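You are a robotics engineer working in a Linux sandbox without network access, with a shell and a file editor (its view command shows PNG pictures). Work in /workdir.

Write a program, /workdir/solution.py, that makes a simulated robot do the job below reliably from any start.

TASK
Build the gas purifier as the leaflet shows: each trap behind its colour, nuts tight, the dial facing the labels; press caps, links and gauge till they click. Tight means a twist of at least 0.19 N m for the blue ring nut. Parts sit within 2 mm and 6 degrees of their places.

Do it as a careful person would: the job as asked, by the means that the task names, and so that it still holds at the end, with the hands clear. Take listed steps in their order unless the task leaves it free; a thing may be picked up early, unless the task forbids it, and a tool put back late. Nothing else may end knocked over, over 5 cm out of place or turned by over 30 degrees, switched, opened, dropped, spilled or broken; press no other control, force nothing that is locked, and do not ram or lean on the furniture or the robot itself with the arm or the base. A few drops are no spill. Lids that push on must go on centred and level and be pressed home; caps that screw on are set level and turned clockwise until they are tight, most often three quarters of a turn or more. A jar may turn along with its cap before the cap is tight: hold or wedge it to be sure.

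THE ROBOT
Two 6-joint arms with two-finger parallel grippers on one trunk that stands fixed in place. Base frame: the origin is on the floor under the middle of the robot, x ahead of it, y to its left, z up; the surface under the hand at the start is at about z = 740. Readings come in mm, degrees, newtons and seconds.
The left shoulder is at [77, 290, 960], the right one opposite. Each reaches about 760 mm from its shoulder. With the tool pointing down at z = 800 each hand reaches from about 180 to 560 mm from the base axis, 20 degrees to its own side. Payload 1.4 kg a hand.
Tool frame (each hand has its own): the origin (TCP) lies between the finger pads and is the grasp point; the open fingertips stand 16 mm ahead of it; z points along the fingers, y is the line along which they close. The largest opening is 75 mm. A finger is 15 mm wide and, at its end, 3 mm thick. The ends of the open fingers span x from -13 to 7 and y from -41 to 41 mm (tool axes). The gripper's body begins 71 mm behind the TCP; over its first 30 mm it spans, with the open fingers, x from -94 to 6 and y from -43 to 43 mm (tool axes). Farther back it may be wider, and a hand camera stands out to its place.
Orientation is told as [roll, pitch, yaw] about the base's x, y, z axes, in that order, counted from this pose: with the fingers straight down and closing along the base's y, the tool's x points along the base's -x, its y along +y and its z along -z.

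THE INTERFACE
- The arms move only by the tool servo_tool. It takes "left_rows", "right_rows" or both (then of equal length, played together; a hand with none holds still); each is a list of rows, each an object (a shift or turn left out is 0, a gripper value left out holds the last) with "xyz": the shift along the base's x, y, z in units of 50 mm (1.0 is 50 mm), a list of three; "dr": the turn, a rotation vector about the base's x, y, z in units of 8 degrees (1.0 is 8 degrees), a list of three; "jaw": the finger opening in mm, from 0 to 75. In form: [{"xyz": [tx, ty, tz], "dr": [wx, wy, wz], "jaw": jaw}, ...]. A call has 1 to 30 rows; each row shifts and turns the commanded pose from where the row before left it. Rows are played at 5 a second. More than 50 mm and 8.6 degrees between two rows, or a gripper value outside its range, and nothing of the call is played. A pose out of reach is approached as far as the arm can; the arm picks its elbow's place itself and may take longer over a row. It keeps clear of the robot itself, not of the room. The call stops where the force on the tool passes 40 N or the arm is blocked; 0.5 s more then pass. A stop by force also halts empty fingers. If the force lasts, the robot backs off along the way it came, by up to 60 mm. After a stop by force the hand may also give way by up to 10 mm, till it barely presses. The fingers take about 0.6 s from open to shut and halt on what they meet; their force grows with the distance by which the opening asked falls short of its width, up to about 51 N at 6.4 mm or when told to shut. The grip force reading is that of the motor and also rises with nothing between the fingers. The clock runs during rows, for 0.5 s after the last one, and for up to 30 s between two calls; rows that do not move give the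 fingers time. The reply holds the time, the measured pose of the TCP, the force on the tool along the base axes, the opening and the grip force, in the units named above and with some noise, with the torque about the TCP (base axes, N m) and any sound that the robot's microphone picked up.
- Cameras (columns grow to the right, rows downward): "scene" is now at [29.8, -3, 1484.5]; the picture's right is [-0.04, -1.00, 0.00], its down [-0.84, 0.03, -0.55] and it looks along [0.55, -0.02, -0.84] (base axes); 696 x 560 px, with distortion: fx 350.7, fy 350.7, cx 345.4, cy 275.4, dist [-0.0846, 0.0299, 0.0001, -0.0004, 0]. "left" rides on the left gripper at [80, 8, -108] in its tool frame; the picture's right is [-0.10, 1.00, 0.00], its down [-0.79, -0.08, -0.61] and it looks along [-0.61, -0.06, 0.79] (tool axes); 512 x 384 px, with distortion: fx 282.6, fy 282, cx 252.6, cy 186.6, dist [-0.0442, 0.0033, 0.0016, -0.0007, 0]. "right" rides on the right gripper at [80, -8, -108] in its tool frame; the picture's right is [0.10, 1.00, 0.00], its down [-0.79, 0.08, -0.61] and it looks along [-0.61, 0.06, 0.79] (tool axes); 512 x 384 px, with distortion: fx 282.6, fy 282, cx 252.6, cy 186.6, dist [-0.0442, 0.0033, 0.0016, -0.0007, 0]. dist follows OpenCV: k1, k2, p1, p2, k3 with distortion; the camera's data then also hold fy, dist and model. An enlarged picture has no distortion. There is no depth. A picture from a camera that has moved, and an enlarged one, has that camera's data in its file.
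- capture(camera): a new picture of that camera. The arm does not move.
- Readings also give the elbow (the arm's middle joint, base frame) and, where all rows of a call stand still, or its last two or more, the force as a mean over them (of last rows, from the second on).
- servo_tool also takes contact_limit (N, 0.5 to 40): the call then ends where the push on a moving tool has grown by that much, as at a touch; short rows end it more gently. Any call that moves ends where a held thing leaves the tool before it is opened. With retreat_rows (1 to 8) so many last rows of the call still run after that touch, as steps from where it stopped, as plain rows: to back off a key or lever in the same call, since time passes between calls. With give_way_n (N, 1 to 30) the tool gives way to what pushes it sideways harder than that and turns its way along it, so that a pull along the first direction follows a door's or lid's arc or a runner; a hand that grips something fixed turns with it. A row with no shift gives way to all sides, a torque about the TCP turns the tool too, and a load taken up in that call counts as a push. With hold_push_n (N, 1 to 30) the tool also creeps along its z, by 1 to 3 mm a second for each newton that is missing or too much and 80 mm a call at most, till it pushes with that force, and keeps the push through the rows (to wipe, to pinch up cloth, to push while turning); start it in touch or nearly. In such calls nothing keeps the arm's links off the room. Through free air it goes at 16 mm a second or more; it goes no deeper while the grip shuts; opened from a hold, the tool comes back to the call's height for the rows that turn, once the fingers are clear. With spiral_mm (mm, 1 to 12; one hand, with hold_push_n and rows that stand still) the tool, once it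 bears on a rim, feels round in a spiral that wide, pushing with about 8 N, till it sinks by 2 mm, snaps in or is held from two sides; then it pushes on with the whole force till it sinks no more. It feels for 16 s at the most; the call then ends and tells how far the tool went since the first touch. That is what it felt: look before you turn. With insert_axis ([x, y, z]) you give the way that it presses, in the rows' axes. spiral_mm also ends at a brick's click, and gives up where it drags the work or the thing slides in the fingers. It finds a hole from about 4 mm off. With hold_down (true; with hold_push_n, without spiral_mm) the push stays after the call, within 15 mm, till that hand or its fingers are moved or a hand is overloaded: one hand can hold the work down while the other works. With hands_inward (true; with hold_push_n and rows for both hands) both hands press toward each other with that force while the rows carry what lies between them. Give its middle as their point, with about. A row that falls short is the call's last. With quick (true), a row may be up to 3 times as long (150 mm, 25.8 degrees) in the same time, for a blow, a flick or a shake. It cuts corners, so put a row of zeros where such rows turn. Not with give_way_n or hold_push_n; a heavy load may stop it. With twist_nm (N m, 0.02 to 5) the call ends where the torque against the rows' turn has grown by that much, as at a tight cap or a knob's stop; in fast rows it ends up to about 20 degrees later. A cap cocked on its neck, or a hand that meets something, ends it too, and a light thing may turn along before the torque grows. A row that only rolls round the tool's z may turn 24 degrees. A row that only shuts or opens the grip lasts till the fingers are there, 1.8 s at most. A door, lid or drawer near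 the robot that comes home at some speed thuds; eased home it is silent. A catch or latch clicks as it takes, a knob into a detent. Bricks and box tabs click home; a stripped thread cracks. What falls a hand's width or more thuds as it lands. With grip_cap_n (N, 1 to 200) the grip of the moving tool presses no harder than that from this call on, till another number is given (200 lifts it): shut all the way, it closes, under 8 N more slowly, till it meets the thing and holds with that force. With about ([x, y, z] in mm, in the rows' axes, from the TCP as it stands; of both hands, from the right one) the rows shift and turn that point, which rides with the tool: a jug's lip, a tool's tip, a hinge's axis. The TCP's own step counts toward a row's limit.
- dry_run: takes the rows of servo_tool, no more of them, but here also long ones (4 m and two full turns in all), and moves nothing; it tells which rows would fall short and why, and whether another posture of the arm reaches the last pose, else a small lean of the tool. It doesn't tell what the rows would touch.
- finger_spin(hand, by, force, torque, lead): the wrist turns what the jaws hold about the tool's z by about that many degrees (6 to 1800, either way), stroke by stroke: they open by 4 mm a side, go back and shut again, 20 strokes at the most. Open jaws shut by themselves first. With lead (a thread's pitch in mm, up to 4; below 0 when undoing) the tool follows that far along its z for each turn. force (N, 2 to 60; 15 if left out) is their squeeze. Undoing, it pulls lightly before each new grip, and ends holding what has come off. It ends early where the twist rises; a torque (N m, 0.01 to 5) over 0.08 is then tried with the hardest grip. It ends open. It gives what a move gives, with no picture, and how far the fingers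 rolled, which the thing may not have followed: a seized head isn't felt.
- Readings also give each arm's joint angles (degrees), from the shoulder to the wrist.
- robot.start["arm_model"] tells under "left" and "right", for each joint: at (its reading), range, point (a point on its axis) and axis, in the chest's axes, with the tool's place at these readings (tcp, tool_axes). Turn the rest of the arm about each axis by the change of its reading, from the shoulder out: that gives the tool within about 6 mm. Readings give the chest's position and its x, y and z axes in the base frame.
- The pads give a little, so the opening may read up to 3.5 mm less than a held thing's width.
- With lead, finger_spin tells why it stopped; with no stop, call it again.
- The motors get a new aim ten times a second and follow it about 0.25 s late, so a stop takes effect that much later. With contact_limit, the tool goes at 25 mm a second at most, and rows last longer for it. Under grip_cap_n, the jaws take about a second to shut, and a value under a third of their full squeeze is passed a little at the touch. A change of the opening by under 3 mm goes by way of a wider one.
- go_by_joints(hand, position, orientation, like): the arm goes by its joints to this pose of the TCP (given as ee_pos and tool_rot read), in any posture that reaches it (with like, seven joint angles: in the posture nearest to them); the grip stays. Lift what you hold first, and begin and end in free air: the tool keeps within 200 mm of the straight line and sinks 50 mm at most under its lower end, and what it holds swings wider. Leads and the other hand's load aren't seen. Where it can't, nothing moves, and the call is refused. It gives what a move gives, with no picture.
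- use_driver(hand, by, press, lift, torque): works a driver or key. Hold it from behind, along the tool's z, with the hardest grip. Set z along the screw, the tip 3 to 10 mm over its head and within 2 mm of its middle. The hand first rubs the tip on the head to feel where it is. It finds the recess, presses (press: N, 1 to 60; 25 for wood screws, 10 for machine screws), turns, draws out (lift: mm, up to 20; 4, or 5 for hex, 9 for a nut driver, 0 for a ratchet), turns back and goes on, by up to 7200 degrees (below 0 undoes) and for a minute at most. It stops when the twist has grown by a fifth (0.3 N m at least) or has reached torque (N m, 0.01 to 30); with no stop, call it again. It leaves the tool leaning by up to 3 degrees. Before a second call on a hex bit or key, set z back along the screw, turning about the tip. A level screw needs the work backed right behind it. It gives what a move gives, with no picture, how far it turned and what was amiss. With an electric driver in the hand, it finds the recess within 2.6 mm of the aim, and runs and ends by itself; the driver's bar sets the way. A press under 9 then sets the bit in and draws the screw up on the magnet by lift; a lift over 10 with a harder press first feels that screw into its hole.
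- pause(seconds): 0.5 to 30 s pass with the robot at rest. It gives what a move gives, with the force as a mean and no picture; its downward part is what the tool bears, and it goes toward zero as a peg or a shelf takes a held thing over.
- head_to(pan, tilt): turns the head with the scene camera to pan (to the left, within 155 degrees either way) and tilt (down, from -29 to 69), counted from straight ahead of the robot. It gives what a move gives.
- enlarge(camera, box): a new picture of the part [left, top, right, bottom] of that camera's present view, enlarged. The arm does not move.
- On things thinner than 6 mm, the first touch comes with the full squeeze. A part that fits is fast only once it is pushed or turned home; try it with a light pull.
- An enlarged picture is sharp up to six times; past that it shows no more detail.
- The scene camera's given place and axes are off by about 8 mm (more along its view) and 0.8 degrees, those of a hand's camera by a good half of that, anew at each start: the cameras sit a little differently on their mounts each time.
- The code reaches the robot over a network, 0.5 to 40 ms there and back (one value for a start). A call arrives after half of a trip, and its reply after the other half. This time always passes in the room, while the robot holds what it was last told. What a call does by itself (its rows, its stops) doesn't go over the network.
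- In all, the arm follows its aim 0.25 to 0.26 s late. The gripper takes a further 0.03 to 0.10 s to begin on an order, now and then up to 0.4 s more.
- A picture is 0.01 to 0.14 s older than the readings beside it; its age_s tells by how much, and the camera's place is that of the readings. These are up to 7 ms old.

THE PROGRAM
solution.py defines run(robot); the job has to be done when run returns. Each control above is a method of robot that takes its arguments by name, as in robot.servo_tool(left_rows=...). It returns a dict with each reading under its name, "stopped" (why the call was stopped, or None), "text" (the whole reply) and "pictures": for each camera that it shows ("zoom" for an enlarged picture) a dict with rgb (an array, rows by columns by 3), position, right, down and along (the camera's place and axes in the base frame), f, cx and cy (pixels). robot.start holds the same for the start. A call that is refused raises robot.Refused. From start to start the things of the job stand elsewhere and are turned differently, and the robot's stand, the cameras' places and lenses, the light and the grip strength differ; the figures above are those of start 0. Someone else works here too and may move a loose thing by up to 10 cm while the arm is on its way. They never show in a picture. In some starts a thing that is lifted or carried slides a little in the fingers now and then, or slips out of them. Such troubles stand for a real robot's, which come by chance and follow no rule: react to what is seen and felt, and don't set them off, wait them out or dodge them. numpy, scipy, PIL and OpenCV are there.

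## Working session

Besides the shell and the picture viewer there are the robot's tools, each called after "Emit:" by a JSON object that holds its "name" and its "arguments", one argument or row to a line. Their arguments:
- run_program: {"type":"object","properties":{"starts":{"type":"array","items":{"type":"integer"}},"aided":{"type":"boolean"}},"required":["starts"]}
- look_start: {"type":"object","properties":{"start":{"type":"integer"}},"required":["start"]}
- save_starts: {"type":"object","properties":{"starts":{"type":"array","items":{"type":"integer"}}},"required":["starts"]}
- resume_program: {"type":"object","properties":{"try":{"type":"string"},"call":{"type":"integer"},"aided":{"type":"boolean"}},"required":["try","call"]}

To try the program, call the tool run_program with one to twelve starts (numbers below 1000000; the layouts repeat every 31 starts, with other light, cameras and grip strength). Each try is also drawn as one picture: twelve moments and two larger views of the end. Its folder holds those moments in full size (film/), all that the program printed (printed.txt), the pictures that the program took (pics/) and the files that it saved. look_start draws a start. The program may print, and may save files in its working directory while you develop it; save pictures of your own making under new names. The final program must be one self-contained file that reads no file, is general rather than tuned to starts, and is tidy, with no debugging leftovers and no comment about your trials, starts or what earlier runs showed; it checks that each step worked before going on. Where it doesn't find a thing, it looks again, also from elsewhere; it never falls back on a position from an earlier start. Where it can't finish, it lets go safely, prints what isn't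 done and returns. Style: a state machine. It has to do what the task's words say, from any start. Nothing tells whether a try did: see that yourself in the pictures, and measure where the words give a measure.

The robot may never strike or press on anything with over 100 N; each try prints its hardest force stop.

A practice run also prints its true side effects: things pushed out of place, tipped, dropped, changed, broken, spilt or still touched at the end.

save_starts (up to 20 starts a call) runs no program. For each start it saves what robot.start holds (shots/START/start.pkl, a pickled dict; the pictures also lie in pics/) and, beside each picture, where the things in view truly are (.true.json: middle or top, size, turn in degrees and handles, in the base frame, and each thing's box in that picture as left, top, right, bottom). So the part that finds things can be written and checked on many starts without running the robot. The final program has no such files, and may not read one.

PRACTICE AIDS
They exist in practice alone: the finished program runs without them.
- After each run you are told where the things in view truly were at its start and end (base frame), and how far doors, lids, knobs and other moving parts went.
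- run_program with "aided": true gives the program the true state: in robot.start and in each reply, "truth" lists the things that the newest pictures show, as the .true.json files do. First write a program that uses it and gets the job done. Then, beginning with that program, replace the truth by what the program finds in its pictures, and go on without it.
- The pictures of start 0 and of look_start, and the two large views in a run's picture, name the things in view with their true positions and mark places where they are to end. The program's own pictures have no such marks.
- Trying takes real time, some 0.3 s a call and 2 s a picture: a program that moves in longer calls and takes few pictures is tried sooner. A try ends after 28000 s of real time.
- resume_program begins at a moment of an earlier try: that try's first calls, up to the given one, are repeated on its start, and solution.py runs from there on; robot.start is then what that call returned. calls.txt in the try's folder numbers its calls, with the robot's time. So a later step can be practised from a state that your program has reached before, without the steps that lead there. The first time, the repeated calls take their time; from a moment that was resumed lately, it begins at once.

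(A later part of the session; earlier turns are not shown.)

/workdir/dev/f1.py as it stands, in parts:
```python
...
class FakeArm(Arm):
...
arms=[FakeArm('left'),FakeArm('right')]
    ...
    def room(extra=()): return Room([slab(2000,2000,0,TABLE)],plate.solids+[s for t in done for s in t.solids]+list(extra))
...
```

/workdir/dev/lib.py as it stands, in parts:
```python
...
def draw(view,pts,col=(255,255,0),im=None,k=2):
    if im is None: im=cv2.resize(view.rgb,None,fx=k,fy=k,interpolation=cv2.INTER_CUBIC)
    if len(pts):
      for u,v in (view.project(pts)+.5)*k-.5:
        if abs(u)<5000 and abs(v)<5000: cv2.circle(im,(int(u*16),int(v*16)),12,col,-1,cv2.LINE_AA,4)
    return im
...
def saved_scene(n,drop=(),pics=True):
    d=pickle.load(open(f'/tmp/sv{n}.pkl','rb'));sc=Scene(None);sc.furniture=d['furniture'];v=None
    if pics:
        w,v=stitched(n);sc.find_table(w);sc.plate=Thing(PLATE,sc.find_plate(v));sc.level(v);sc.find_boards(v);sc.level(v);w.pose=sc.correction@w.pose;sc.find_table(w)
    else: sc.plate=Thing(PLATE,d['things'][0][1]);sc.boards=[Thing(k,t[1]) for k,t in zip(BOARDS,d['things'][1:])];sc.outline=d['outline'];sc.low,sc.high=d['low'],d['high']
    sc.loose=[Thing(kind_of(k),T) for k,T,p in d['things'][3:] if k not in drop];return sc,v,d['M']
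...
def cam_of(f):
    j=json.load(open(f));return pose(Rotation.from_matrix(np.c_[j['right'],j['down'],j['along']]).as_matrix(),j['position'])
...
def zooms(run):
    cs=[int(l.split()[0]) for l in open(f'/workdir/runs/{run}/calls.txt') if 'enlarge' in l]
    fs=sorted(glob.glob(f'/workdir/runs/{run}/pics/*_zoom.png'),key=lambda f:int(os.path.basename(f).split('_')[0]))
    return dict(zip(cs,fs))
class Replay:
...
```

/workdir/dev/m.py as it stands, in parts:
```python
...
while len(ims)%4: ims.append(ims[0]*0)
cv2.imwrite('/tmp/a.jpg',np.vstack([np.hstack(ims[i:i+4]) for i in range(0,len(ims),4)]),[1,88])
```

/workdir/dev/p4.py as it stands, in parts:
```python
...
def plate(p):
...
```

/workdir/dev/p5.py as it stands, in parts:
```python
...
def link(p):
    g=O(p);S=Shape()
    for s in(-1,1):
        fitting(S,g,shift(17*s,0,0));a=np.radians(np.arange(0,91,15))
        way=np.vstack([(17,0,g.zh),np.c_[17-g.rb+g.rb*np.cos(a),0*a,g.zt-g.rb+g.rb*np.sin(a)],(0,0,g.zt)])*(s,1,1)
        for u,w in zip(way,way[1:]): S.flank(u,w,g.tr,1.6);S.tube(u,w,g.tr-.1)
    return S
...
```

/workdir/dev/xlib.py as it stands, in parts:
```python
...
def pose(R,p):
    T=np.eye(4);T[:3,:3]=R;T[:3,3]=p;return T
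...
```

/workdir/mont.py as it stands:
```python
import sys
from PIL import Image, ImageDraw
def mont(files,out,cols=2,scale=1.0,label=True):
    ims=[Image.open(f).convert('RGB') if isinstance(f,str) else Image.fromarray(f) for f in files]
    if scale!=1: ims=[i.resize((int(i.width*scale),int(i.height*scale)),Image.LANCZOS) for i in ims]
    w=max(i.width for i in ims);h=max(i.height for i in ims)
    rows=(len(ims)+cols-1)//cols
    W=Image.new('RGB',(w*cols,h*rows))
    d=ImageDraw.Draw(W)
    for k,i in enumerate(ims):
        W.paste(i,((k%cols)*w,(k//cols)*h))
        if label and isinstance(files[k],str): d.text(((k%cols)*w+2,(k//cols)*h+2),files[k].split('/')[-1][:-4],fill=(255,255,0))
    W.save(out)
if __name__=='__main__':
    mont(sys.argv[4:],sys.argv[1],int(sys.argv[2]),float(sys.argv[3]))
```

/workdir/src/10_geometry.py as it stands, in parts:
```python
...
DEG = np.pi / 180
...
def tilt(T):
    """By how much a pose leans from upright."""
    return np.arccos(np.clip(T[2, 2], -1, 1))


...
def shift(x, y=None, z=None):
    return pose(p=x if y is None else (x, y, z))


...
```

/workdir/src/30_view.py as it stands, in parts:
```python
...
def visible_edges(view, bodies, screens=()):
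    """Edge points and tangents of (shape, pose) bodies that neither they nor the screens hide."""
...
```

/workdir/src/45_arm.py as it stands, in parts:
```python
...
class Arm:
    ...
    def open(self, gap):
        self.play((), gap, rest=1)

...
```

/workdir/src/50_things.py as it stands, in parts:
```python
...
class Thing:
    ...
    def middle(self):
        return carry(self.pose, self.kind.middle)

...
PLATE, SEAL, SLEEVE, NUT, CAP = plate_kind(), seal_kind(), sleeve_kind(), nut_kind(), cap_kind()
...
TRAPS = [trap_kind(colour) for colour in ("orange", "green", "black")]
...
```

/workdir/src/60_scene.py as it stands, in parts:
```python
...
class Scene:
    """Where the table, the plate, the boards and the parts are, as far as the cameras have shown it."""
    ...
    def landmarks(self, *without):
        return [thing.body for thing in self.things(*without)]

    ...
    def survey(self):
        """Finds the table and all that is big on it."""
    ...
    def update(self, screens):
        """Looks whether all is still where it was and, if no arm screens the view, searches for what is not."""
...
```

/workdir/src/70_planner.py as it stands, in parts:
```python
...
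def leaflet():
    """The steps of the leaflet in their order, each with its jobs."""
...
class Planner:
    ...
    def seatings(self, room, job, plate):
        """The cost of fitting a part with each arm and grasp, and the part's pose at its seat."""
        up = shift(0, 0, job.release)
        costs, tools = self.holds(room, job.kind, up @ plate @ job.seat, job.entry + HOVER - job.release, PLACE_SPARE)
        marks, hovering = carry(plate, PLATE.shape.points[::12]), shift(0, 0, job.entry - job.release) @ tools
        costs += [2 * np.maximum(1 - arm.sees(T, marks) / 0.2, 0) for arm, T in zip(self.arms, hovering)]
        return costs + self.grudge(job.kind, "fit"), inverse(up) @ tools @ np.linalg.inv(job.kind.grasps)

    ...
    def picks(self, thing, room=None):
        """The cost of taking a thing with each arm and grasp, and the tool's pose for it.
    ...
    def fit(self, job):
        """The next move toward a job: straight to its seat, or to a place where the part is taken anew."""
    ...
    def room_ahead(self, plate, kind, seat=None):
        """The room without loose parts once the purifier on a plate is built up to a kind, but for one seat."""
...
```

```bash
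cd /workdir; cat src/60_scene.py
```

```text
# ---------------------------------------------------------------- finding the things

STOCK = {SEAL: 3, **{trap: 1 for trap in TRAPS}, SLEEVE: 3, NUT: 3, CAP: 3, LINK: 2, GAUGE: 1}
CELL, REACH, SHARP_FOCUS = 3.0, 880.0, 1300.0


def best_of(things, count=1):
    return sorted(things, key=lambda thing: -thing.merit)[:count]


def grid(reach, step, rise=0.0):
    ticks = [step * np.arange(-(size // step), size // step + 1) for size in (reach, reach, rise)]
    return np.stack(np.meshgrid(*ticks), -1).reshape(-1, 3)


def top_down(view, mask, low, high, z, cell):
    """A mask of the view as seen from straight above a level: rows along x, columns along y."""
    xs, ys = (np.arange(low[i], high[i], cell) for i in range(2))
    points = np.stack(np.meshgrid(xs, ys, [z], indexing="ij"), -1)[:, :, 0]
    return cv2.remap(np.uint8(255) * (mask > 0), view.project(points).astype(np.float32), None, cv2.INTER_NEAREST)


def cover(mask, view, points, value, width=0):
    """Fills the outline of the points in a mask of the view."""
    if (carry(inverse(view.pose), points)[:, 2] > 20).all():
        hull = cv2.convexHull(view.project(points).astype(np.int32))
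        cv2.fillConvexPoly(mask, hull, value)
        cv2.polylines(mask, [hull], True, value, max(width, 1))


class Scene:
    """Where the table, the plate, the boards and the parts are, as far as the cameras have shown it."""

    def __init__(self, link):
        self.link = link
        self.head, self.view, self.earlier, self.correction = None, None, None, np.eye(4)
        self.outline, self.low, self.high = np.zeros((4, 3)), np.zeros(2), np.zeros(2)
        self.plate, self.boards, self.furniture = None, [], []
        self.loose, self.held, self.fitted, self.suspects, self.phantoms = [], [], [], [], []

    def things(self, *without):
        things = [self.plate, *self.boards, *self.loose, *self.fitted]
        return [thing for thing in things if thing and thing not in without]

    def landmarks(self, *without):
        return [thing.body for thing in self.things(*without)]

    def screens(self, view, thing):
        """The bodies that may hide a thing."""
        ray = unit(thing.middle - view.eye)
        return [other.body for other in self.things(thing)
                if norm(np.cross(other.middle - view.eye, ray)) < other.kind.radius + thing.kind.radius]

    def room(self, *without):
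        floors = [slab(2000, 2000, 0, TABLE)] + [board.solids[0] for board in self.boards]
        return Room(floors, self.furniture + [solid for thing in self.things(*without)
                                              for solid in thing.solids[thing in self.boards:]])

    def missing(self):
        return [kind for kind, count in STOCK.items()
                if sum(thing.kind is kind for thing in self.things() + self.held) < count]

    def inside_table(self, points):
        """How far points lie inside the table's edge."""
        inward = unit(self.outline.mean(0) - (self.outline + np.roll(self.outline, 1, 0)) / 2)
        return (points @ inward.T - np.sum(self.outline * inward, 1)).min(-1)

    def floor(self, points):
        """The height of the table, board or plate below each point."""
        height = np.full(len(points), TABLE)
        for thing in self.things(*self.loose, *self.fitted):
            T, half_x, half_y, _, half_z = thing.solids[0]
            height[(np.abs(carry(inverse(T), points)[:, :2]) < (half_x - 2, half_y - 2)).all(1)] = T[2, 3] + half_z
        return height

    def settled(self, view, thing):
        """The thing's pose, moved along the line of sight till it rests on what is below it."""
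        ray = thing.middle - view.eye
        steps = np.outer(np.arange(-30, 30.1, 0.5), ray / ray[2])
        ends = thing.corners[np.argsort(thing.corners[:, 2])[:40]]
        points = np.vstack([ends, (ends + ends[::-1]) / 2]) + steps[:, None]
        floor = self.floor(points.reshape(-1, 3)).reshape(len(steps), -1)
        for board in self.boards[:thing.kind is SEAL]:
            for post, *_ in board.solids[1:]:
                floor[norm((thing.middle + steps - post[:3, 3])[:, :2], axis=1) < 12] = TABLE + SEAL_POST
        return shift(steps[np.argmax((points[..., 2] - floor).min(1) > -0.1)]) @ thing.pose

    # ---- recognising one thing

    def paint_share(self, view, thing, screens):
        """The share of a thing's visible surface that has its colour, less that of the colour all round it."""
        shares = []
        for colour, points in thing.kind.shape.paints.items():
            points = carry(thing.pose, points)
            points = points[view.shows(points)]
            for shape, T in [thing.body, *screens, *view.screens]:
                points = points[~shape.hides(carry(inverse(T), points), carry(inverse(T), view.eye))]
            cols, rows = view.project(points).round().astype(int).T
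            shares += [view.colours[colour][rows, cols]] * bool(len(points))
        if not shares:
            return 0.5
        share = np.average([np.mean(seen) for seen in shares], weights=[min(len(seen), 8) for seen in shares])
        grown = view.project(thing.corners + 4 * unit(thing.corners - thing.middle))
        hull = cv2.convexHull(grown.astype(np.float32))[:, 0]
        halo = view.on_level(np.vstack([np.linspace(a, b, int(norm(b - a) / 2) + 1, endpoint=False)
                                        for a, b in zip(hull, np.roll(hull, 1, 0))]), TABLE)
        cols, rows = view.project(halo[view.shows(halo) & (self.inside_table(halo) > 6)]).round().astype(int).T
        spill = 1.5 * view.colours[thing.kind.colour][rows, cols].sum()
        spill += 4 * (thing.kind is GAUGE) * view.colours["copper"][rows, cols].sum()
        return share * (1 - (not thing.kind.shape.clear) * spill / len(halo))

    def match(self, views, thing, lean=0.03):
        """Fits a thing's pose to the views, letting it lean by so many degrees, and notes its merit from 0 to 1."""
        screens = [self.screens(view, thing) for view in views]
        prior = belief((5, 5, 0.1 + 0.3 * lean * (len(views) > 1)), (lean, lean, 12))
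        if thing.kind.round:
            prior = prior + belief(1e3, (1e3, 1e3, 0.5), thing.pose[:3, :3])
        for widths in ((4, 2), (1.5, 0.9)):
            sightings = [(view, *visible_edges(view, [thing.body], near)) for view, near in zip(views, screens)]
            fit = align(sightings, thing.middle, prior, widths=widths)
            thing.pose = fit.motion @ thing.pose
            if thing.kind in STOCK and len(views) == 1:
                thing.pose = self.settled(views[0], thing)
        if len(views) > 1:
            fit.score = np.mean([align([sighting], thing.middle, belief(1, 0.3), fit.motion, (2, 0.9)).score
                                 for sighting in sightings])
        painted = np.mean([self.paint_share(view, thing, near) for view, near in zip(views, screens)])
        seen = np.sqrt(fit.count / (sum(len(visible_edges(view.whole, [thing.body])[0]) for view in views) + 10))
        thing.merit = fit.score * seen * (0.2 + 0.8 * painted) * thing.likelihood
        return thing

    def guesses(self, views, kind, poses, shifts):
        """A thing for each pose, with the shift that suits it best; the likeliest first."""
        found = []
        for T in poses:
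            votes = np.zeros(len(shifts))
            for view in views:
                points, tangents = visible_edges(view.whole, [(kind.shape, T)])
                if len(points) > 20:
                    tinted = view.tinted(kind.colour, carry(T, kind.shape.paints[kind.colour][::2]), shifts)
                    votes += view.votes(points, tangents, shifts) * (0.3 + tinted ** 2)
            found.append(Thing(kind, shift(shifts[votes.argmax()]) @ T, votes.max()))
        return best_of(found, len(found))

    def recognise(self, views, kind, spots, count):
        """The best fitting things of a kind near spots of the first view."""
        view, postures = views[0], kind.postures(7)
        anchor, reach = kind.middle, 40 if kind is SLEEVE else 0.6 * kind.radius
        if kind is PLATE:
            anchor, reach = np.array([*KNOB, 44]), 8
        if kind in BOARDS:
            postures, reach = [spin(EZ, angle * DEG) for angle in np.arange(-4.5, 5, 1.5)], 60
        crowds = []
        for spot in spots:
            poses = []
            for T in postures:
                height = carry(T, anchor)[2] - (kind in STOCK) * carry(T, kind.corners)[:, 2].min()
                floor = self.floor(view.on_level([spot], TABLE + 4 + height))[0]
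                poses.append(shift(view.on_level(spot, floor + height) - carry(T, anchor)) @ T)
            crowd = self.guesses(views, kind, poses, grid(reach, 2.5))
            many = 3 if kind in (LINK, GAUGE) else 1
            crowds.append(crowd[:5 * many] + [thing for thing in crowd[5 * many:] if thing.upright][:many])
        crowds.sort(key=lambda crowd: -crowd[0].merit * (0.6 if kind in STOCK and not self.plausible(crowd[0]) else 1))
        crowds = [[thing for thing in crowd if thing.merit >= 0.65 * abs(crowd[0].merit)] for crowd in crowds[:count]]
        return [best for crowd in crowds
                for best in best_of([self.match(views, thing) for thing in crowd])]

    def leaning(self, views, thing, anyhow=False):
        """The thing, or one that fits clearly better because it leans on something: a little, or anyhow."""
        kind, tried = thing.kind, [copy(thing)]
        shifts = grid(7.5, 2.5, 12.5 * (len(views) > 1)) * (1, 1, 1 + 0.6 * anyhow)
        ray = thing.middle - views[0].eye
        shifts[:, :2] += shifts[:, 2:] * ray[:2] / ray[2]
        for base in [thing.pose, thing.reversed][:1 if anyhow or kind in (SEAL, LINK) else 2]:
            poses = base @ (kind.attitudes() if anyhow else kind.tilts())
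            tried += self.guesses(views, kind, poses, shifts)[:12 if anyhow else 3]
        return best_of([self.match(views, other, 10) for other in tried] + [thing])[0]

    # ---- searching a picture

    def spots(self, view, mask, size, count, brink=False):
        """The places where a mask is densest over the table or its brink, on the scale of so many mm."""
        low, high = self.low - 60, (REACH, self.high[1] + 60)
        above = top_down(view, mask, low, high, TABLE, CELL)
        inside = self.inside_table(np.insert(low + CELL * np.stack(np.indices(above.shape), -1), 2, TABLE, -1))
        above[((inside > 9) == brink) | (inside < -36)] = 0
        for T, half_x, half_y, *_ in self.furniture:
            foot = (rectangle(*T[:2, 3], half_x + 9, half_y + 9, TABLE)[:, :2] - low) / CELL
            cv2.fillConvexPoly(above, foot[:, ::-1].astype(np.int32), 0)
        above = cv2.GaussianBlur(above.astype(np.float32), (0, 0), size / CELL, borderType=cv2.BORDER_CONSTANT)
        rows, cols = np.nonzero((above == cv2.dilate(above, np.ones((9, 9)))) & (above > 8))
        order = np.argsort(-above[rows, cols])[:count]
        return view.project(np.c_[low + CELL * np.c_[rows, cols][order], np.full(len(order), TABLE)])

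    def unexplained(self, view, changed):
        """The part of a picture that shows no known thing, nor the edge of a board or of the table."""
        free = np.full(view.rgb.shape[:2], 255, np.uint8)
        width = int(3 * view.f / (view.eye[2] - TABLE))

        def trace(points, tangents, thickness):
            ends = np.stack([view.project(points + side * 3 * tangents) for side in (-1, 1)], 1)
            cv2.polylines(free, ends.astype(np.int32), False, 0, thickness)

        rim = Shape()
        rim.loop(self.outline, 6)
        trace(*visible_edges(view, [(rim, np.eye(4))]), 3 * width)
        for board in self.boards:
            trace(*visible_edges(view, [board.body]), width)
            cover(free, view, carry(board.pose, rectangle(-117, 0, 6, 45, BOARD_TOP)), 0, width)
        for T, half_x, half_y, rounding, half_z in self.furniture + self.plate.solids:
            size = np.array([half_x + rounding, half_y + rounding, half_z])
            cover(free, view, carry(T, block(-size, size)), 0, width)
        free |= changed
        pixels = np.argwhere(free[4::8, 4::8])[:, ::-1] * 8 + 4
        for shape, T in view.screens:
            ends = carry(inverse(T), view.eye + 2000 * view.rays(pixels))
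            for col, row in pixels[shape.hides(ends, carry(inverse(T), view.eye), 2)]:
                free[row - 4:row + 4, col - 4:col + 4] = 0
        for thing in self.loose + self.fitted:
            if thing.kind.shape.clear:
                trace(*visible_edges(view, [thing.body]), width)
            else:
                cover(free, view, thing.corners, 0, width)
        return free

    def plausible(self, thing):
        """Whether a thing would be over the table and not inside another."""
        core = np.insert(carry(thing.pose, thing.kind.core), 3, 0.2 * thing.kind.middle[2], 1)
        return self.inside_table(thing.middle) > -5 and clearance(core, self.room(thing, *self.boards).solids) > -1

    def hints(self, view, kind, thorough):
        """The spots of a picture where a part of a kind may be."""
        if kind.shape.clear:
            edgy = cv2.resize(cv2.inRange(norm(view.field, axis=2), 0.12, 9), view.size)
            grey = (view.colours["clear"] > view.colours["black"]) * view.free
            for board in self.boards:
                cover(grey, view, board.corners, 0)
            return np.vstack([self.spots(view, edgy, 14, 26), self.spots(view, grey, 14, 8),
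                              self.spots(view, edgy, 14, 6 * thorough, True)])
        coloured = view.colours[kind.colour] * view.free
        spots = [self.spots(view, coloured, 8, 2 * STOCK[kind] + 6), self.spots(view, coloured, 8, 4 * thorough, True)]
        if kind is GAUGE and thorough:
            spots.append(self.spots(view, view.colours["copper"] * view.free, 5, 3))
        return np.vstack(spots)

    def search(self, whole, changed=0):
        """Adds the missing parts that a picture shows, the plainest ones first; returns what it only hints at."""
        found = []
        for least in (0.42, 0.3, 0.18):
            if not self.missing():
                break
            view, found = whole.only(self.unexplained(whole, changed)), []
            for kind in self.missing():
                count = STOCK[kind] + (7 if kind.shape.clear else 2) + (least < 0.2)
                found += self.recognise([view], kind, self.hints(view, kind, least < 0.4), count)
            found = [self.leaning([view], thing) if 0.6 * least < thing.merit < 0.55 and not thing.kind.shape.clear
                     else thing for thing in found]
            for thing in best_of(found, len(found)):
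                refuted = sum(old.kind is thing.kind and norm(old.middle - thing.middle) < 20 for old in self.phantoms)
                sure = thing.merit > max(least, 0.18 + 0.08 * refuted)
                if sure and thing.kind in self.missing() and self.plausible(thing):
                    self.loose.append(thing)
        left = [thing for thing in found if thing.kind in self.missing() and thing not in self.loose]
        return best_of(left, len(left))

    def find_table(self, view):
        low, cell = np.array([60.0, -900]), 2.0
        above = top_down(view, view.colours["table"], low, (1300, 900), TABLE, cell)
        above = cv2.morphologyEx(above, cv2.MORPH_OPEN, np.ones((8, 8)))
        above = cv2.morphologyEx(above, cv2.MORPH_CLOSE, np.ones((31, 31)))
        _, labels, stats, _ = cv2.connectedComponentsWithStats(above)
        if len(stats) < 2:
            raise Setback("no table in view")
        cells = np.argwhere(labels == 1 + stats[1:, cv2.CC_STAT_AREA].argmax())
        corners = low + cell * cv2.boxPoints(cv2.minAreaRect(cells))
        self.outline = np.c_[corners, np.full(4, TABLE)]
        self.low, self.high = corners.min(0), corners.max(0)

    def find_furniture(self, view):
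        """Fences off the big things that stand at the back of the table, from their feet on."""
        cell, strip = 4.0, 8
        other = 255 - top_down(view, view.colours["table"], self.low, self.high, TABLE, cell)
        for thing in self.things():
            outline = view.on_level(view.project(thing.corners), TABLE)[:, :2]
            hull = cv2.convexHull(((outline - self.low) / cell)[:, ::-1].astype(np.int32))
            cv2.fillConvexPoly(other, hull, 0)
        other = cv2.morphologyEx(cv2.medianBlur(other, 13), cv2.MORPH_OPEN, np.ones((21, 21)), borderValue=0)
        self.furniture = []
        for first in range(0, other.shape[1], strip):
            rows = np.flatnonzero(other[:, first:first + strip].any(1))
            if len(rows):
                x, y = self.low + cell * np.array([rows[0], first + strip / 2])
                self.furniture.append(slab(200, cell * strip / 2, TABLE, TABLE + 300, shift(x + 198, y, 0)))

    def find_plate(self, view):
        """The plate's pose, found from its red knob."""
        bare = copy(self)
        bare.plate, bare.boards, bare.fitted = None, [], []
        for plate in best_of(bare.recognise([view], PLATE, self.spots(view, view.colours["red"], 6, 8), 2)):
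            if plate.merit > 0.22:
                return plate.pose
        raise Setback("the plate is not in view")

    def follow_plate(self, view):
        """How the plate has moved, with all that is built on it."""
        built, plate = self.landmarks(*self.loose, *self.boards), self.plate

        def best(guesses, mm):
            fits = []
            for guess in guesses:
                edges = visible_edges(view, [(shape, guess @ T) for shape, T in built])
                prior = belief((mm, mm, 0.001), (0.001, 0.001, 1.5))
                fit = seek([(view, *edges)], carry(guess, plate.middle), prior, 2)
                fits.append((fit.score, fit.motion @ guess))
            return max(fits, key=lambda fit: fit[0])

        plate.merit, motion = best([np.eye(4)], 5)
        if plate.merit < 0.54:
            _, motion = best([about(plate.middle, turn(angle * DEG * EZ)) for angle in range(-60, 61, 3)], 40)
            plate.merit, motion = best([motion @ shift(x * plate.pose[:3, 0]) for x, _ in SOCKETS], 5)
        return motion if plate.merit > 0.33 else self.find_plate(view) @ inverse(plate.pose)

    def find_boards(self, view):
        light = view.colours["light"].astype(np.uint8)
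        cover(light, view, self.plate.corners, 0)
        found = [self.recognise([view], kind, self.spots(view, light, 60, 5), 4) for kind in BOARDS]
        pairs = [[a, b] for a in found[0] for b in found[1] if norm(a.middle - b.middle) > 225]
        self.boards = max(pairs, key=lambda pair: pair[0].merit + pair[1].merit, default=[])

    def level(self, view):
        """Corrects the head camera's height and tilt, so that the plate and the boards lie flat on the table."""
        information, pull = belief((0.01, 0.01, 12), (1, 1, 0.001)), np.zeros(6)
        for thing in self.things():
            fit = align([(view, *visible_edges(view, [thing.body]))], thing.middle, belief(20, 2), widths=(4, 2, 1, 1))
            weight = np.linalg.inv(np.linalg.inv(fit.information)[2:5, 2:5] + np.diag([0.7, 0.1 * DEG, 0.1 * DEG]) ** 2)
            rates = np.eye(6)
            rates[:3, 3:] = np.cross(np.eye(3), thing.middle - view.eye).T
            information += rates[2:5].T @ weight @ rates[2:5]
            pull -= rates[2:5].T @ weight @ screw_of(fit.motion, thing.middle)[2:5]
            thing.pose = fit.motion @ thing.pose
        motion = screw(np.linalg.solve(information, pull), view.eye)
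        for thing in self.things():
            T = motion @ thing.pose
            thing.pose = shift(*T[:2, 3], TABLE) @ spin(EZ, heading(T[:, 0]))
        view.pose, self.correction = motion @ view.pose, motion @ self.correction

    # ---- the head camera

    def photograph(self, screens=()):
        """Takes a sharp picture of the table, put together from enlarged parts."""
        head, scale = self.head, SHARP_FOCUS / self.head.f
        area = head.project(block((*self.low, TABLE), (REACH, self.high[1], TABLE + 70))).clip(0, head.size - 1)
        first, span = area.min(0), np.ptp(area, axis=0)
        counts = np.ceil(span * scale / (0.85 * head.size))
        middles = first + span * (np.argwhere(np.ones(counts.astype(int))) + 0.5) / counts
        tiles = [self.link.zoom("scene", head.pose, [head.eye + 100 * ray], scale) for ray in head.rays(middles)]
        width, height = (span * scale).astype(int) // 2 * 2
        right, down, along, position = head.given[:3].T
        cx, cy = (head.centre - first) * scale
        self.view = view = View(dict(rgb=np.zeros((height, width, 3), np.uint8), f=SHARP_FOCUS, cx=cx, cy=cy,
                                     right=right, down=down, along=along, position=position))
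        for tile in [head] + tiles:
            warp = view.lens @ view.given[:3, :3].T @ tile.given[:3, :3] @ np.linalg.inv(tile.lens)
            cv2.warpPerspective(tile.rgb, warp, (width, height), view.rgb, cv2.INTER_CUBIC, cv2.BORDER_TRANSPARENT)
        view.pose, view.screens = head.pose, list(screens)
        return view

    def survey(self):
        """Finds the table and all that is big on it."""
        self.link.call("head_to", pan=0, tilt=58)
        self.head, self.correction = self.link.zoom("scene", np.eye(4), [EZ], 1), np.eye(4)
        self.plate, self.boards, self.furniture = None, [], []
        self.find_table(self.head)
        view = self.photograph()
        self.plate = Thing(PLATE, self.find_plate(view))
        self.level(view)
        self.find_boards(view)
        self.level(view)
        self.head.pose = self.correction @ self.head.given
        self.find_table(self.head)
        self.find_furniture(self.head)

    def update(self, screens):
        """Looks whether all is still where it was and, if no arm screens the view, searches for what is not."""
        view = self.photograph(screens)
        motion = self.follow_plate(view)
        for thing in [self.plate, *self.fitted]:
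            thing.pose = motion @ thing.pose
        if min((self.match([view], board).merit for board in self.boards), default=0) < 0.15:
            self.boards = []
            self.find_boards(view)
        self.loose = [thing for thing in self.loose if self.still_there(view, thing)]
        if screens:
            return
        small = cv2.blur(view.rgb, (5, 5))[::2, ::2]
        changed = cv2.absdiff(small, small if self.earlier is None else self.earlier).max(2) > 14
        changed = cv2.morphologyEx(np.uint8(255) * changed, cv2.MORPH_OPEN, np.ones((3, 3)))
        changed = cv2.resize(cv2.dilate(changed, np.ones((11, 11))), view.size, interpolation=cv2.INTER_NEAREST)
        self.suspects = self.search(view, changed)
        if self.earlier is None or not self.missing():
            self.earlier = small.copy()

    def still_there(self, view, thing):
        """Checks a loose thing against a new picture and follows a small move; a hidden one counts as there."""
        seen = [len(visible_edges(view, [thing.body], screens)[0]) for screens in (self.screens(view, thing), ())]
        if seen[0] < max(0.4 * seen[1], 40):
            return True
        before, pixel = thing.pose, view.project(thing.middle)
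        self.match([view], thing)
        if norm(view.project(thing.middle) - pixel) < 2 and not thing.upright:
            thing.pose = before
        return thing.merit > 0.2

    # ---- a hand's camera

    def locate(self, view, thing, pivot, prior):
        """Fits a thing that is about where it is thought to be."""
        return seek([(view, *visible_edges(view, [thing.body], self.screens(view, thing)))], pivot, prior)

    def find_flange(self, view, thing):
        """Turns a tube end for end if the picture shows its flange at the other end."""
        def support(T):
            points, tangents = visible_edges(view, [(thing.kind.shape, T)], self.screens(view, thing))
            fit = seek([(view, points, tangents)], thing.middle, belief((3, 3, 1.2), 2.5))
            rim = norm(carry(inverse(T), points)[:, :2], axis=1) > thing.kind.girth - 1
            flange = align([(view, points[rim], tangents[rim])], thing.middle, belief(1, 0.3), fit.motion, (2, 1))
            return fit.score + flange.score + 0.05 * T[2, 2]

        if support(thing.reversed) > support(thing.pose):
            lean, thing.pose = thing.lean, thing.reversed
            if lean < 2 * DEG:
                thing.pose = about(thing.middle, thing.righting) @ thing.pose

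    def reconsider(self, view, thing):
        """Settles how a thing lies, from the head's picture and a hand's together."""
        views = [self.view, view]
        self.loose.remove(thing)
        found = self.recognise(views, thing.kind, [self.view.project(thing.middle)], 1)
        best = self.leaning(views, best_of(found + [self.match(views, copy(thing))])[0])
        if best.merit < 0.27:
            propped = self.leaning(views, Thing(thing.kind, thing.pose), anyhow=True)
            best = best_of([best, self.leaning(views, propped)])[0]
        self.loose.append(thing)
        if best.lean < 7 * DEG and not np.ptp(self.floor(best.corners)):
            best.pose = about(best.middle, best.righting) @ best.pose
        if abs((self.settled(self.view, best) - best.pose)[2, 3]) < 5:
            best.pose = self.settled(self.view, best)
        thing.pose = min((best.pose @ T for T in thing.kind.turns), key=lambda T: norm(T[:3, :3] - thing.pose[:3, :3]))
        thing.merit = best.merit
```

```bash
cd /workdir; head -40 runs/047_start271/calls.txt | tr '\n' ';'; echo; tail -30 runs/047_start271/calls.txt | tr '\n' ';'; ls runs/047_start271/pics | head; cat dev/hook.py
```

```text
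1 0.8 s go_by_joints;2 3.7 s servo_tool;3 4.4 s go_by_joints;4 7.3 s servo_tool;5 8.3 s head_to;6 8.3 s enlarge;7 8.4 s enlarge;8 8.4 s enlarge;9 8.4 s enlarge;10 8.5 s enlarge;11 8.5 s enlarge;12 8.5 s enlarge;13 8.5 s enlarge;14 8.5 s enlarge;15 12.7 s enlarge;16 12.7 s enlarge;17 12.7 s enlarge;18 12.7 s enlarge;19 12.8 s enlarge;20 12.8 s enlarge;21 12.8 s enlarge;22 12.8 s enlarge;23 43.7 s servo_tool;24 43.7 s enlarge;25 47.9 s servo_tool;26 48.6 s servo_tool;27 48.6 s enlarge;28 51.3 s servo_tool;29 52.0 s servo_tool;30 52.0 s enlarge;31 54.6 s servo_tool;32 55.3 s servo_tool;33 55.3 s enlarge;34 57.7 s servo_tool;35 58.4 s servo_tool;36 58.4 s enlarge;37 61.3 s servo_tool;38 62.0 s servo_tool;39 62.0 s enlarge;40 66.2 s servo_tool;
772 744.2 s enlarge;773 744.3 s enlarge;774 744.3 s enlarge;775 744.3 s enlarge;776 744.3 s enlarge;777 744.4 s enlarge;778 747.5 s enlarge;779 747.5 s enlarge;780 747.6 s enlarge;781 747.6 s enlarge;782 747.6 s enlarge;783 747.6 s enlarge;784 747.6 s enlarge;785 747.7 s enlarge;786 750.8 s enlarge;787 750.8 s enlarge;788 750.8 s enlarge;789 750.8 s enlarge;790 750.8 s enlarge;791 750.8 s enlarge;792 750.9 s enlarge;793 750.9 s enlarge;794 754.0 s enlarge;795 754.0 s enlarge;796 754.0 s enlarge;797 754.0 s enlarge;798 754.0 s enlarge;799 754.1 s enlarge;800 754.1 s enlarge;801 754.1 s enlarge;000_left.json
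000_left.png
000_right.json
000_right.png
000_scene.json
000_scene.png
007_zoom.json
007_zoom.png
008_zoom.json
008_zoom.png


# ======== development hooks (not part of the final program)
import pickle,time,traceback,resource,sys,os
np.set_printoptions(precision=1,suppress=True,linewidth=200)
_f=open('log.txt','w');_N=dict(calls=0,pic=0,state='',fit=None,sight=None)
def log(*a): print(*[f'{x:.2f}' if isinstance(x,(float,np.floating)) else x for x in a],file=_f,flush=True)
def sd(d): return f'{d[:3]}{d[3:]/DEG}'
def pitch_of(T): return int(round(np.arccos(np.clip(-T[2,2],-1,1))/DEG))
def tilt_of(T): return int(round(np.arccos(np.clip(T[2,2],-1,1))/DEG))
def shot(v,pts,tag,k=1.5):
    im=cv2.resize(v.rgb,None,fx=k,fy=k,interpolation=cv2.INTER_CUBIC)
    for u,w in np.clip((v.project(pts)+.5)*k-.5,-99,9999): cv2.circle(im,(int(u*16),int(w*16)),9,(255,255,0),-1,cv2.LINE_AA,4)
    _N['pic']+=1;os.makedirs('v',exist_ok=True);cv2.imwrite(f'v/{_N["pic"]:03d}_{_N["state"]}_{tag}.jpg',im[...,::-1],[1,85]);return f'#{_N["pic"]}'
def patch(cls):
    def deco(fn):
        old=getattr(cls,fn.__name__);setattr(cls,fn.__name__,lambda *a,**k:fn(old,*a,**k))
    return deco
@patch(Link)
def call(old,s,name,**k):
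    _N['calls']+=1;r=old(s,name,**k)
    for l in r['text'].splitlines():
        if l.startswith('heard'): log('  !',l)
    if r['stopped']: log('  ! STOP',r['stopped'])
    for l in r['text'].splitlines():
        if 'out of reach' in l: log('  ! REACH',l[:300])
    for a in('left','right'):
        F=norm(r.get(a+'_ft_force',[0]))
        if F>16 and name=='servo_tool' and a+'_rows' in k and _N['state'] not in('press','slide'): log('  ! force',a,r[a+'_ft_force'])
    return r
_seek=seek
def keep(v,b,T,who):
    t=b.move.thing;os.makedirs('d',exist_ok=True);pickle.dump(dict(png=cv2.imencode('.png',v.rgb)[1],f=v.f,centre=v.centre,pose=v.pose,kind=t.kind.name,T=T,tool=b.move.arm.tool,gap=b.move.arm.gap,who=who),open(f'd/{_N["pic"]+1:03d}.pkl','wb'))
def seek(sightings,pivot,prior,count=3):
    f=_seek(sightings,pivot,prior,count);who=sys._getframe(1).f_code.co_name;v,P,_=sightings[0];P=carry(f.motion,P)
    if who in('follow_plate','support'): return f
    if who=='locate': who=sys._getframe(2).f_code.co_name
    if who=='see_load': _N['sight'].append((f,v));return f
    if who=='absorb' and sys._getframe(3).f_code.co_name=='find_goal' and f.score>.4: _N['fit']+=f' fix{f.score:.2f}/{f.count}';return f
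    if who in('approach','check'): keep(v,_N['b'],f.motion@_N['b'].move.thing.pose,who)
    log('  ',f'{shot(v,P,who)} {who} {f.score:.2f}/{f.count} {sd(screw_of(f.motion,pivot))}')
    return f
@patch(Builder)
def see_load(old,b,anew=False):
    first=anew
    _N['sight']=[];g=b.grip;r=old(b,first);f,v=max(_N['sight'],key=lambda s:s[0].score*s[0].count)
    if first: keep(v,b,b.load.pose,'see_load')
    _N['fit']=f'{shot(v,visible_edges(v,[b.load.body])[0],"load")} {f.score:.2f}/{f.count}'
    if first: log('   see_load',_N['fit'],sd(screw_of(b.grip@inverse(g),9*EZ)),true_of(b,b.load.pose,b.load.kind))
    return r
@patch(Scene)
def find_flange(old,s,v,t):
    T=t.pose;old(s,v,t)
    if T is not t.pose: log('   FLIPPED',shot(v,visible_edges(v,[t.body])[0],'flip'))
def true_of(b,T,kind):
    c=carry(T,kind.middle);tr=b.link.readings.get('truth',[]);ts=[t for t in tr if all(w in t['name'] for w in kind.name.split()) and ('cap' in t['name'])==(kind is CAP)];p=[t for t in tr if 'plate' in t['name']]
    if not ts or not p: return ''
    M=b.scene.plate.pose@inverse(pose(turn(EZ*p[0]['yaw']*DEG),p[0]['centre'][:2]+[740]));t=min(ts,key=lambda t:norm(carry(M,t['centre'])-c));return f'true{carry(M,t["centre"])-c}{t["tilt"]}'
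@patch(Builder)
def miss(old,b):
    d=old(b);log('   miss',sd(d),_N['fit'],'F',b.move.arm.reading('ft_force'),true_of(b,b.load.pose,b.load.kind));return d
@patch(Arm)
def play(old,a,*x,**k):
    old(a,*x,**k);b=_N.get('b')
    if VERBOSE and _N['state']=='grasp': m=b.move;log('    g',sd(screw_of(inverse(m.tool)@a.tool,np.zeros(3))),a.gap,a.reading('ft_force'),true_of(b,a.tool@inverse(m.thing.kind.grasps[m.grasp]),m.thing.kind))
@patch(Builder)
def note(old,b,state,e): log('SETBACK',state.name,str(e)[:75]+f' gap{b.move.arm.gap if b.move else 0}' if isinstance(e,Setback) else 'CRASH '+traceback.format_exc()[-700:]);return old(b,state,e)
@patch(Scene)
def update(old,s,screens):
    was=list(s.loose);P=s.plate.pose;old(s,screens);d=screw_of(s.plate.pose@inverse(P),s.plate.middle)
    ch=[f'-{t.kind.name}({t.merit:.2f})' for t in was if t not in s.loose]+[f'+{t.kind.name}{t.middle.round()}/{tilt_of(t.pose)}({t.merit:.2f})' for t in s.loose if t not in was]
    log('   plate',s.plate.merit,sd(d) if norm(d[:3])>1 or abs(d[5])>.01 else '',*ch,'MISSING'*bool(s.missing()),*[k.name for k in s.missing()],shot(s.view,visible_edges(s.view,s.landmarks())[0],'head',1))
@patch(Scene)
def reconsider(old,s,v,t):
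    a=f'{t.middle}/{tilt_of(t.pose)}({t.merit:.2f})';old(s,v,t);log('   reconsider',a,f'{t.middle}/{tilt_of(t.pose)}({t.merit:.2f})',shot(v,visible_edges(v,[t.body])[0],'recon'))
def _ids(link): return {**{k:v for k,v in globals().items() if isinstance(v,(type,Kind))},**{f'T{i}':k for i,k in enumerate([*TRAPS,*BOARDS])},'link':link}
def save(b):
    ids={id(v):k for k,v in _ids(b.link).items()};v,b.scene.view=b.scene.view,None;os.makedirs('s',exist_ok=True)
    for k in('tensor','field','colours'): b.scene.head.__dict__.pop(k,0)
    class P(pickle.Pickler):
        def persistent_id(s,o): return ids.get(id(o))
    with open(f's/{_N["calls"]}.pkl','wb') as f: P(f).dump((b,_N['state']))
    b.scene.view=v
def restore(path,link):
    ids=_ids(link)
    class U(pickle.Unpickler):
        def persistent_load(s,k): return ids[k]
    return U(open(path,'rb')).load()
def _wrap(name):
    old=getattr(Builder,name)
    def new(b):
        _N['state']=name;_N['b']=b;log(name.upper(),f'c{_N["calls"]} t{b.link.readings["time"]:.0f}')
        if name in('look','carry'): save(b)
        if name=='choose' and STOP(b): return State.END
        r=old(b);m=b.move
        if name=='choose' and r in(State.APPROACH,State.CARRY,State.TIGHTEN): log('MOVE',m.thing.kind.name,m.arm.side,f'cost{m.cost:.1f} g{m.grasp}',m.thing.middle.round(),f'p{pitch_of(m.tool)}>{pitch_of(m.goal@m.thing.kind.grasps[m.grasp])}','seat' if m.job else 'table',m.goal[:3,3].round(),f'stroke{m.stroke/DEG:.0f}'*bool(m.stroke))
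        if name=='grasp': log('   gap',m.arm.gap)
        if name=='tighten': log('   turned',m.job.turned/DEG,true_of(b,m.thing.pose,NUT))
        if name=='calibrate': log('  ',*[a.offsets/DEG for a in b.arms])
        return r
    setattr(Builder,name,new)
for _s in State:
    if _s is not State.END: _wrap(_s.name.lower())
STOP=lambda b:False
RESUME=None;VERBOSE=0
def run(robot):
    cv2.setNumThreads(1)
    try:
        if RESUME:
            robot.start['pictures']={c:robot.capture(camera=c)['pictures'][c] for c in('left','right','scene')}
            b,st=restore(RESUME,Link(robot));_N['calls']=int(RESUME.split('/')[-1][:-4])+3;b.run(State[st.upper()])
        else: Builder(robot).run()
    except Exception: log('CRASH',traceback.format_exc()[-900:])
    log('END cpu',time.process_time(),'MB',resource.getrusage(0).ru_maxrss//1024)
```

```bash
cd /workdir/dev; cat > h2.py <<'E'
from lib import *
from f1 import arms,pitch_of
run=sys.argv[1];z=zooms(run);heads=[c for c in z if cam_of(z[c][:-4]+'.json')[2,3]>1400]
starts=[c for c in heads if c-1 not in heads]
sc=Scene(Replay(run,5));sc.link.call=lambda *a,**k:None
sc.survey();sc.update(());pl=Planner(sc,arms)
print(sc.plate.middle,[(t.kind.name,t.middle.round().tolist(),round(tilt(t.pose)/DEG),round(t.merit,2)) for t in sc.loose])
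print([(s[0][:2,3]-(200,0)).round().tolist() for s in sc.furniture if abs(s[0][1,3])<150])
def rep():
  for t in sc.loose:
    if t.kind is SLEEVE and t.middle[0]>650:
        later=pl.picks(t,pl.room_ahead(sc.plate.pose,t.kind));now=pl.picks(t)
        print(t.middle.round(),T[:3,2] if 0 else t.pose[:3,2],round(t.merit,2),'now',now[0].min().round(2),(now[0]<np.inf).sum(),'later',later[0].min().round(2),(later[0]<np.inf).sum(),flush=True)
rep()
print(starts)
for c in starts[1:4]:
    sc.link.c=c-1;sc.update(());rep()
E
time python3 h2.py 047_start271
```

```text
[561.87 -51.74 762.2 ] [('cap', [427.0, -60.0, 747.0], 0, np.float64(0.84)), ('cap', [487.0, -515.0, 747.0], 0, np.float64(0.79)), ('seal', [457.0, 330.0, 757.0], 0, np.float64(0.74)), ('seal', [457.0, 178.0, 757.0], 0, np.float64(0.73)), ('seal', [457.0, 254.0, 757.0], 0, np.float64(0.72)), ('nut', [458.0, -280.0, 757.0], 0, np.float64(0.69)), ('nut', [457.0, -431.0, 757.0], 0, np.float64(0.69)), ('nut', [458.0, -356.0, 757.0], 0, np.float64(0.68)), ('sleeve', [418.0, 14.0, 785.0], 0, np.float64(0.67)), ('cap', [666.0, -340.0, 751.0], 13, np.float64(0.65)), ('black trap', [537.0, 307.0, 793.0], 0, np.float64(0.6)), ('link', [685.0, -91.0, 761.0], 2, np.float64(0.58)), ('link', [539.0, -393.0, 768.0], 0, np.float64(0.57)), ('green trap', [517.0, 410.0, 785.0], 0, np.float64(0.56)), ('orange trap', [518.0, 176.0, 793.0], 0, np.float64(0.56)), ('sleeve', [692.0, 16.0, 785.0], 0, np.float64(0.49)), ('gauge', [373.0, -433.0, 771.0], 0, np.float64(0.58)), ('sleeve', [347.0, 337.0, 759.0], 92, np.float64(0.35))]
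[[762.0, -148.0], [762.0, -116.0], [762.0, -84.0], [758.0, -52.0], [754.0, -20.0], [754.0, 12.0], [754.0, 44.0], [754.0, 76.0], [754.0, 108.0], [758.0, 140.0]]
[692.  16. 785.] [-0. -0.  1.] 0.49 now 2.15 5 later 4.48 3
[6, 69, 103, 143, 176, 198, 221, 242, 282, 315, 351, 387, 420, 456, 489, 525, 562, 596, 634, 650]
[692.  16. 785.] [-0. -0.  1.] 0.5 now 2.13 5 later 4.49 3
[692.  16. 785.] [-0. -0.  1.] 0.5 now 2.13 5 later 4.49 3
[692.  16. 785.] [-0. -0.  1.] 0.49 now 2.14 5 later 4.49 3
real	1m3.638s
user	0m53.948s
sys	0m2.943s
```

```bash
cd /workdir/dev; cat > h2.py <<'E'
from lib import *
from f1 import arms,pitch_of
run=sys.argv[1];z=zooms(run);heads=[c for c in z if cam_of(z[c][:-4]+'.json')[2,3]>1400]
starts=[c for c in heads if c-1 not in heads]
sc=Scene(Replay(run,5));sc.link.call=lambda *a,**k:None
sc.survey();sc.update(());pl=Planner(sc,arms)
def rep():
  for t in sc.loose:
    if t.kind is SLEEVE and t.middle[0]>600:
        later=pl.picks(t,pl.room_ahead(sc.plate.pose,t.kind));now=pl.picks(t)
        print(id(t)%9999,t.middle.round(),t.pose[:3,2],round(t.merit,2),'now',now[0].min().round(2),(now[0]<np.inf).sum(),'later',later[0].min().round(2),(later[0]<np.inf).sum(),flush=True)
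rep()
st=leaflet()
for j in st[0]+st[1]+st[2]:
    T=sc.plate.pose@j.seat
    if j.kind is SLEEVE and T[1,3]<-100: job=j;continue
    sc.fitted.append(Thing(j.kind,T))
sc.loose=[t for t in sc.loose if t.kind not in (SEAL,*TRAPS) and not (t.kind is SLEEVE and t.middle[0]<600)]
for c in (650,658):
    sc.link.c=c-1;sc.update(());rep()
print([(t.kind.name,t.middle.round().tolist(),round(tilt(t.pose)/DEG),round(float(t.merit),2)) for t in sc.loose])
print(pl.seatings(sc.room(),job,sc.plate.pose)[0]);t=[t for t in sc.loose if t.kind is SLEEVE][0];print(pl.picks(t)[0])
m=pl.fit(job);print(m and (m.cost,m.grasp,m.goal[:3,3]))
cv2.imwrite('/tmp/a.jpg',draw(sc.view,visible_edges(sc.view,sc.landmarks())[0],k=1)[...,::-1])
sc.view=None;sc.link=None;[sc.head.__dict__.pop(k,0) for k in('tensor','field','colours')]
pickle.dump([(t.kind.name,t.pose) for t in sc.loose],open('/tmp/l271.pkl','wb'))
E
time python3 h2.py 047_start271
```

```text
9488 [692.  16. 785.] [-0. -0.  1.] 0.49 now 2.15 5 later 4.48 3
9488 [692.  16. 785.] [-0. -0.  1.] 0.38 now 4.52 3 later 4.52 3
9488 [692.  16. 785.] [-0.  0.  1.] 0.39 now 4.51 3 later 4.51 3
[('cap', [427.0, -60.0, 747.0], 0, 0.83), ('cap', [487.0, -515.0, 747.0], 0, 0.82), ('nut', [458.0, -280.0, 757.0], 0, 0.69), ('nut', [457.0, -431.0, 757.0], 0, 0.69), ('nut', [458.0, -356.0, 757.0], 0, 0.68), ('cap', [666.0, -340.0, 751.0], 13, 0.65), ('link', [539.0, -393.0, 768.0], 0, 0.57), ('sleeve', [692.0, 16.0, 785.0], 0, 0.39), ('gauge', [373.0, -433.0, 771.0], 0, 0.58), ('link', [356.0, -262.0, 760.0], 0, 0.58)]
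[[ inf  inf  inf  inf  inf  inf  inf  inf  inf  inf  inf  inf  inf  inf  inf  inf  inf  inf 5.12 5.94  inf  inf  inf 6.01 6.68 7.04]
 [ inf  inf  inf 5.71 3.55 2.72 4.1  3.57  inf  inf  inf  inf  inf 1.26 2.14 3.18 4.   4.48 5.11 5.89  inf  inf  inf 6.01 6.67 7.03]]
[[ inf  inf  inf  inf  inf  inf  inf  inf  inf  inf  inf  inf  inf  inf  inf  inf  inf  inf 4.91  inf  inf  inf  inf 5.91 4.51  inf]
 [ inf  inf  inf  inf  inf  inf  inf  inf  inf  inf  inf  inf  inf  inf  inf  inf  inf  inf  inf  inf  inf  inf  inf  inf  inf  inf]]
(np.float64(13.202490087664614), np.int64(18), array([360., -40., 740.]))
real	1m2.642s
user	0m50.711s
sys	0m2.474s
```

```bash
cd /workdir/dev; cat > h1.py <<'E'
from lib import *
from f1 import arms,pitch_of
sc,_,_=saved_scene(23,pics=False);pl=Planner(sc,arms)
rng=np.random.default_rng(0)
for t in sc.loose:
    if t.kind is SLEEVE and t.middle[0]>650:
        for k in range(16):
            d=rng.normal(0,1,3)*(12,12,4)
            for a in arms: a.offsets=rng.normal(0,1,6)*np.radians([1,1,1,2.5,2.5,2.5]);a.base=shift(d)
            later=pl.picks(t,pl.room_ahead(sc.plate.pose,t.kind));now=pl.picks(t)
            print(d.round(),(arms[0].offsets/DEG).round(),'now',now[0].min().round(2),np.flatnonzero(now[0][0]<np.inf),'later',later[0].min().round(2),np.flatnonzero(later[0][0]<np.inf))
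E
python3 h1.py
```

```text
[ 2. -2.  3.] [ 0. -1.  0.  3.  2. -2.] now 2.15 [17 18 23 24] later 4.55 [18 23 24]
[-9. -7. -1.] [ 0.  1. -0.  3. -2.  1.] now 2.72 [18 23 24] later 4.75 [18 23 24]
[-12.  -3.  -1.] [ 1.  0.  0. -2. -0.  2.] now 3.43 [18 23 24] later 5.51 [18 24]
[-4. 17.  8.] [ 2.  1.  0. -3. -0.  2.] now 2.98 [18 23 24] later 4.84 [18 23 24]
[ -5. -14.   7.] [-0.  0. -0.  4.  3.  2.] now 2.2 [17 18 23 24] later 4.56 [18 23 24]
[-16.  -8.   4.] [ 0.  2.  0. -2. -1. -3.] now 3.44 [23 24] later inf []
[-3. 19. -2.] [-1.  0.  1.  0. -1. -3.] now 3.25 [18 23 24] later 5.02 [18 23 24]
[-15.  -9.   2.] [-2.  0. -1.  0. -0.  1.] now 3.44 [18 23 24] later 5.75 [18 24]
[ 9. 10.  0.] [-1. -0. -1. -4.  1. -1.] now 1.94 [17 18 23 24] later 3.71 [18 23 24]
[13. 17.  5.] [-2.  1.  0.  1.  1.  1.] now 1.96 [17 18 23 24] later 3.59 [18 23 24]
[-3.  1. -3.] [-1. -0. -1.  1. -0. -3.] now 2.49 [17 18 23 24] later 4.53 [18 23 24]
[-1.  1. -6.] [2. 1. 1. 0. 2. 1.] now 2.51 [17 18 23 24] later 4.54 [18 23 24]
[ -2. -13.   2.] [-0. -0.  1. -1.  3.  1.] now 2.13 [17 18 23 24] later 4.56 [18 23 24]
[ 20. -15.  -2.] [-0.  1. -1. -2. -4.  2.] now 1.54 [16 17 18 23 24] later 2.83 [17 18 23 24]
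[ 2. 28. -3.] [ 1. -0.  1. -0. -1. -2.] now 2.88 [18 23 24] later 4.69 [18 23 24]
[16. 12. -1.] [-0. -1. -1. -4.  3.  4.] now 1.86 [17 18 23 24] later 2.94 [18 23 24]
```

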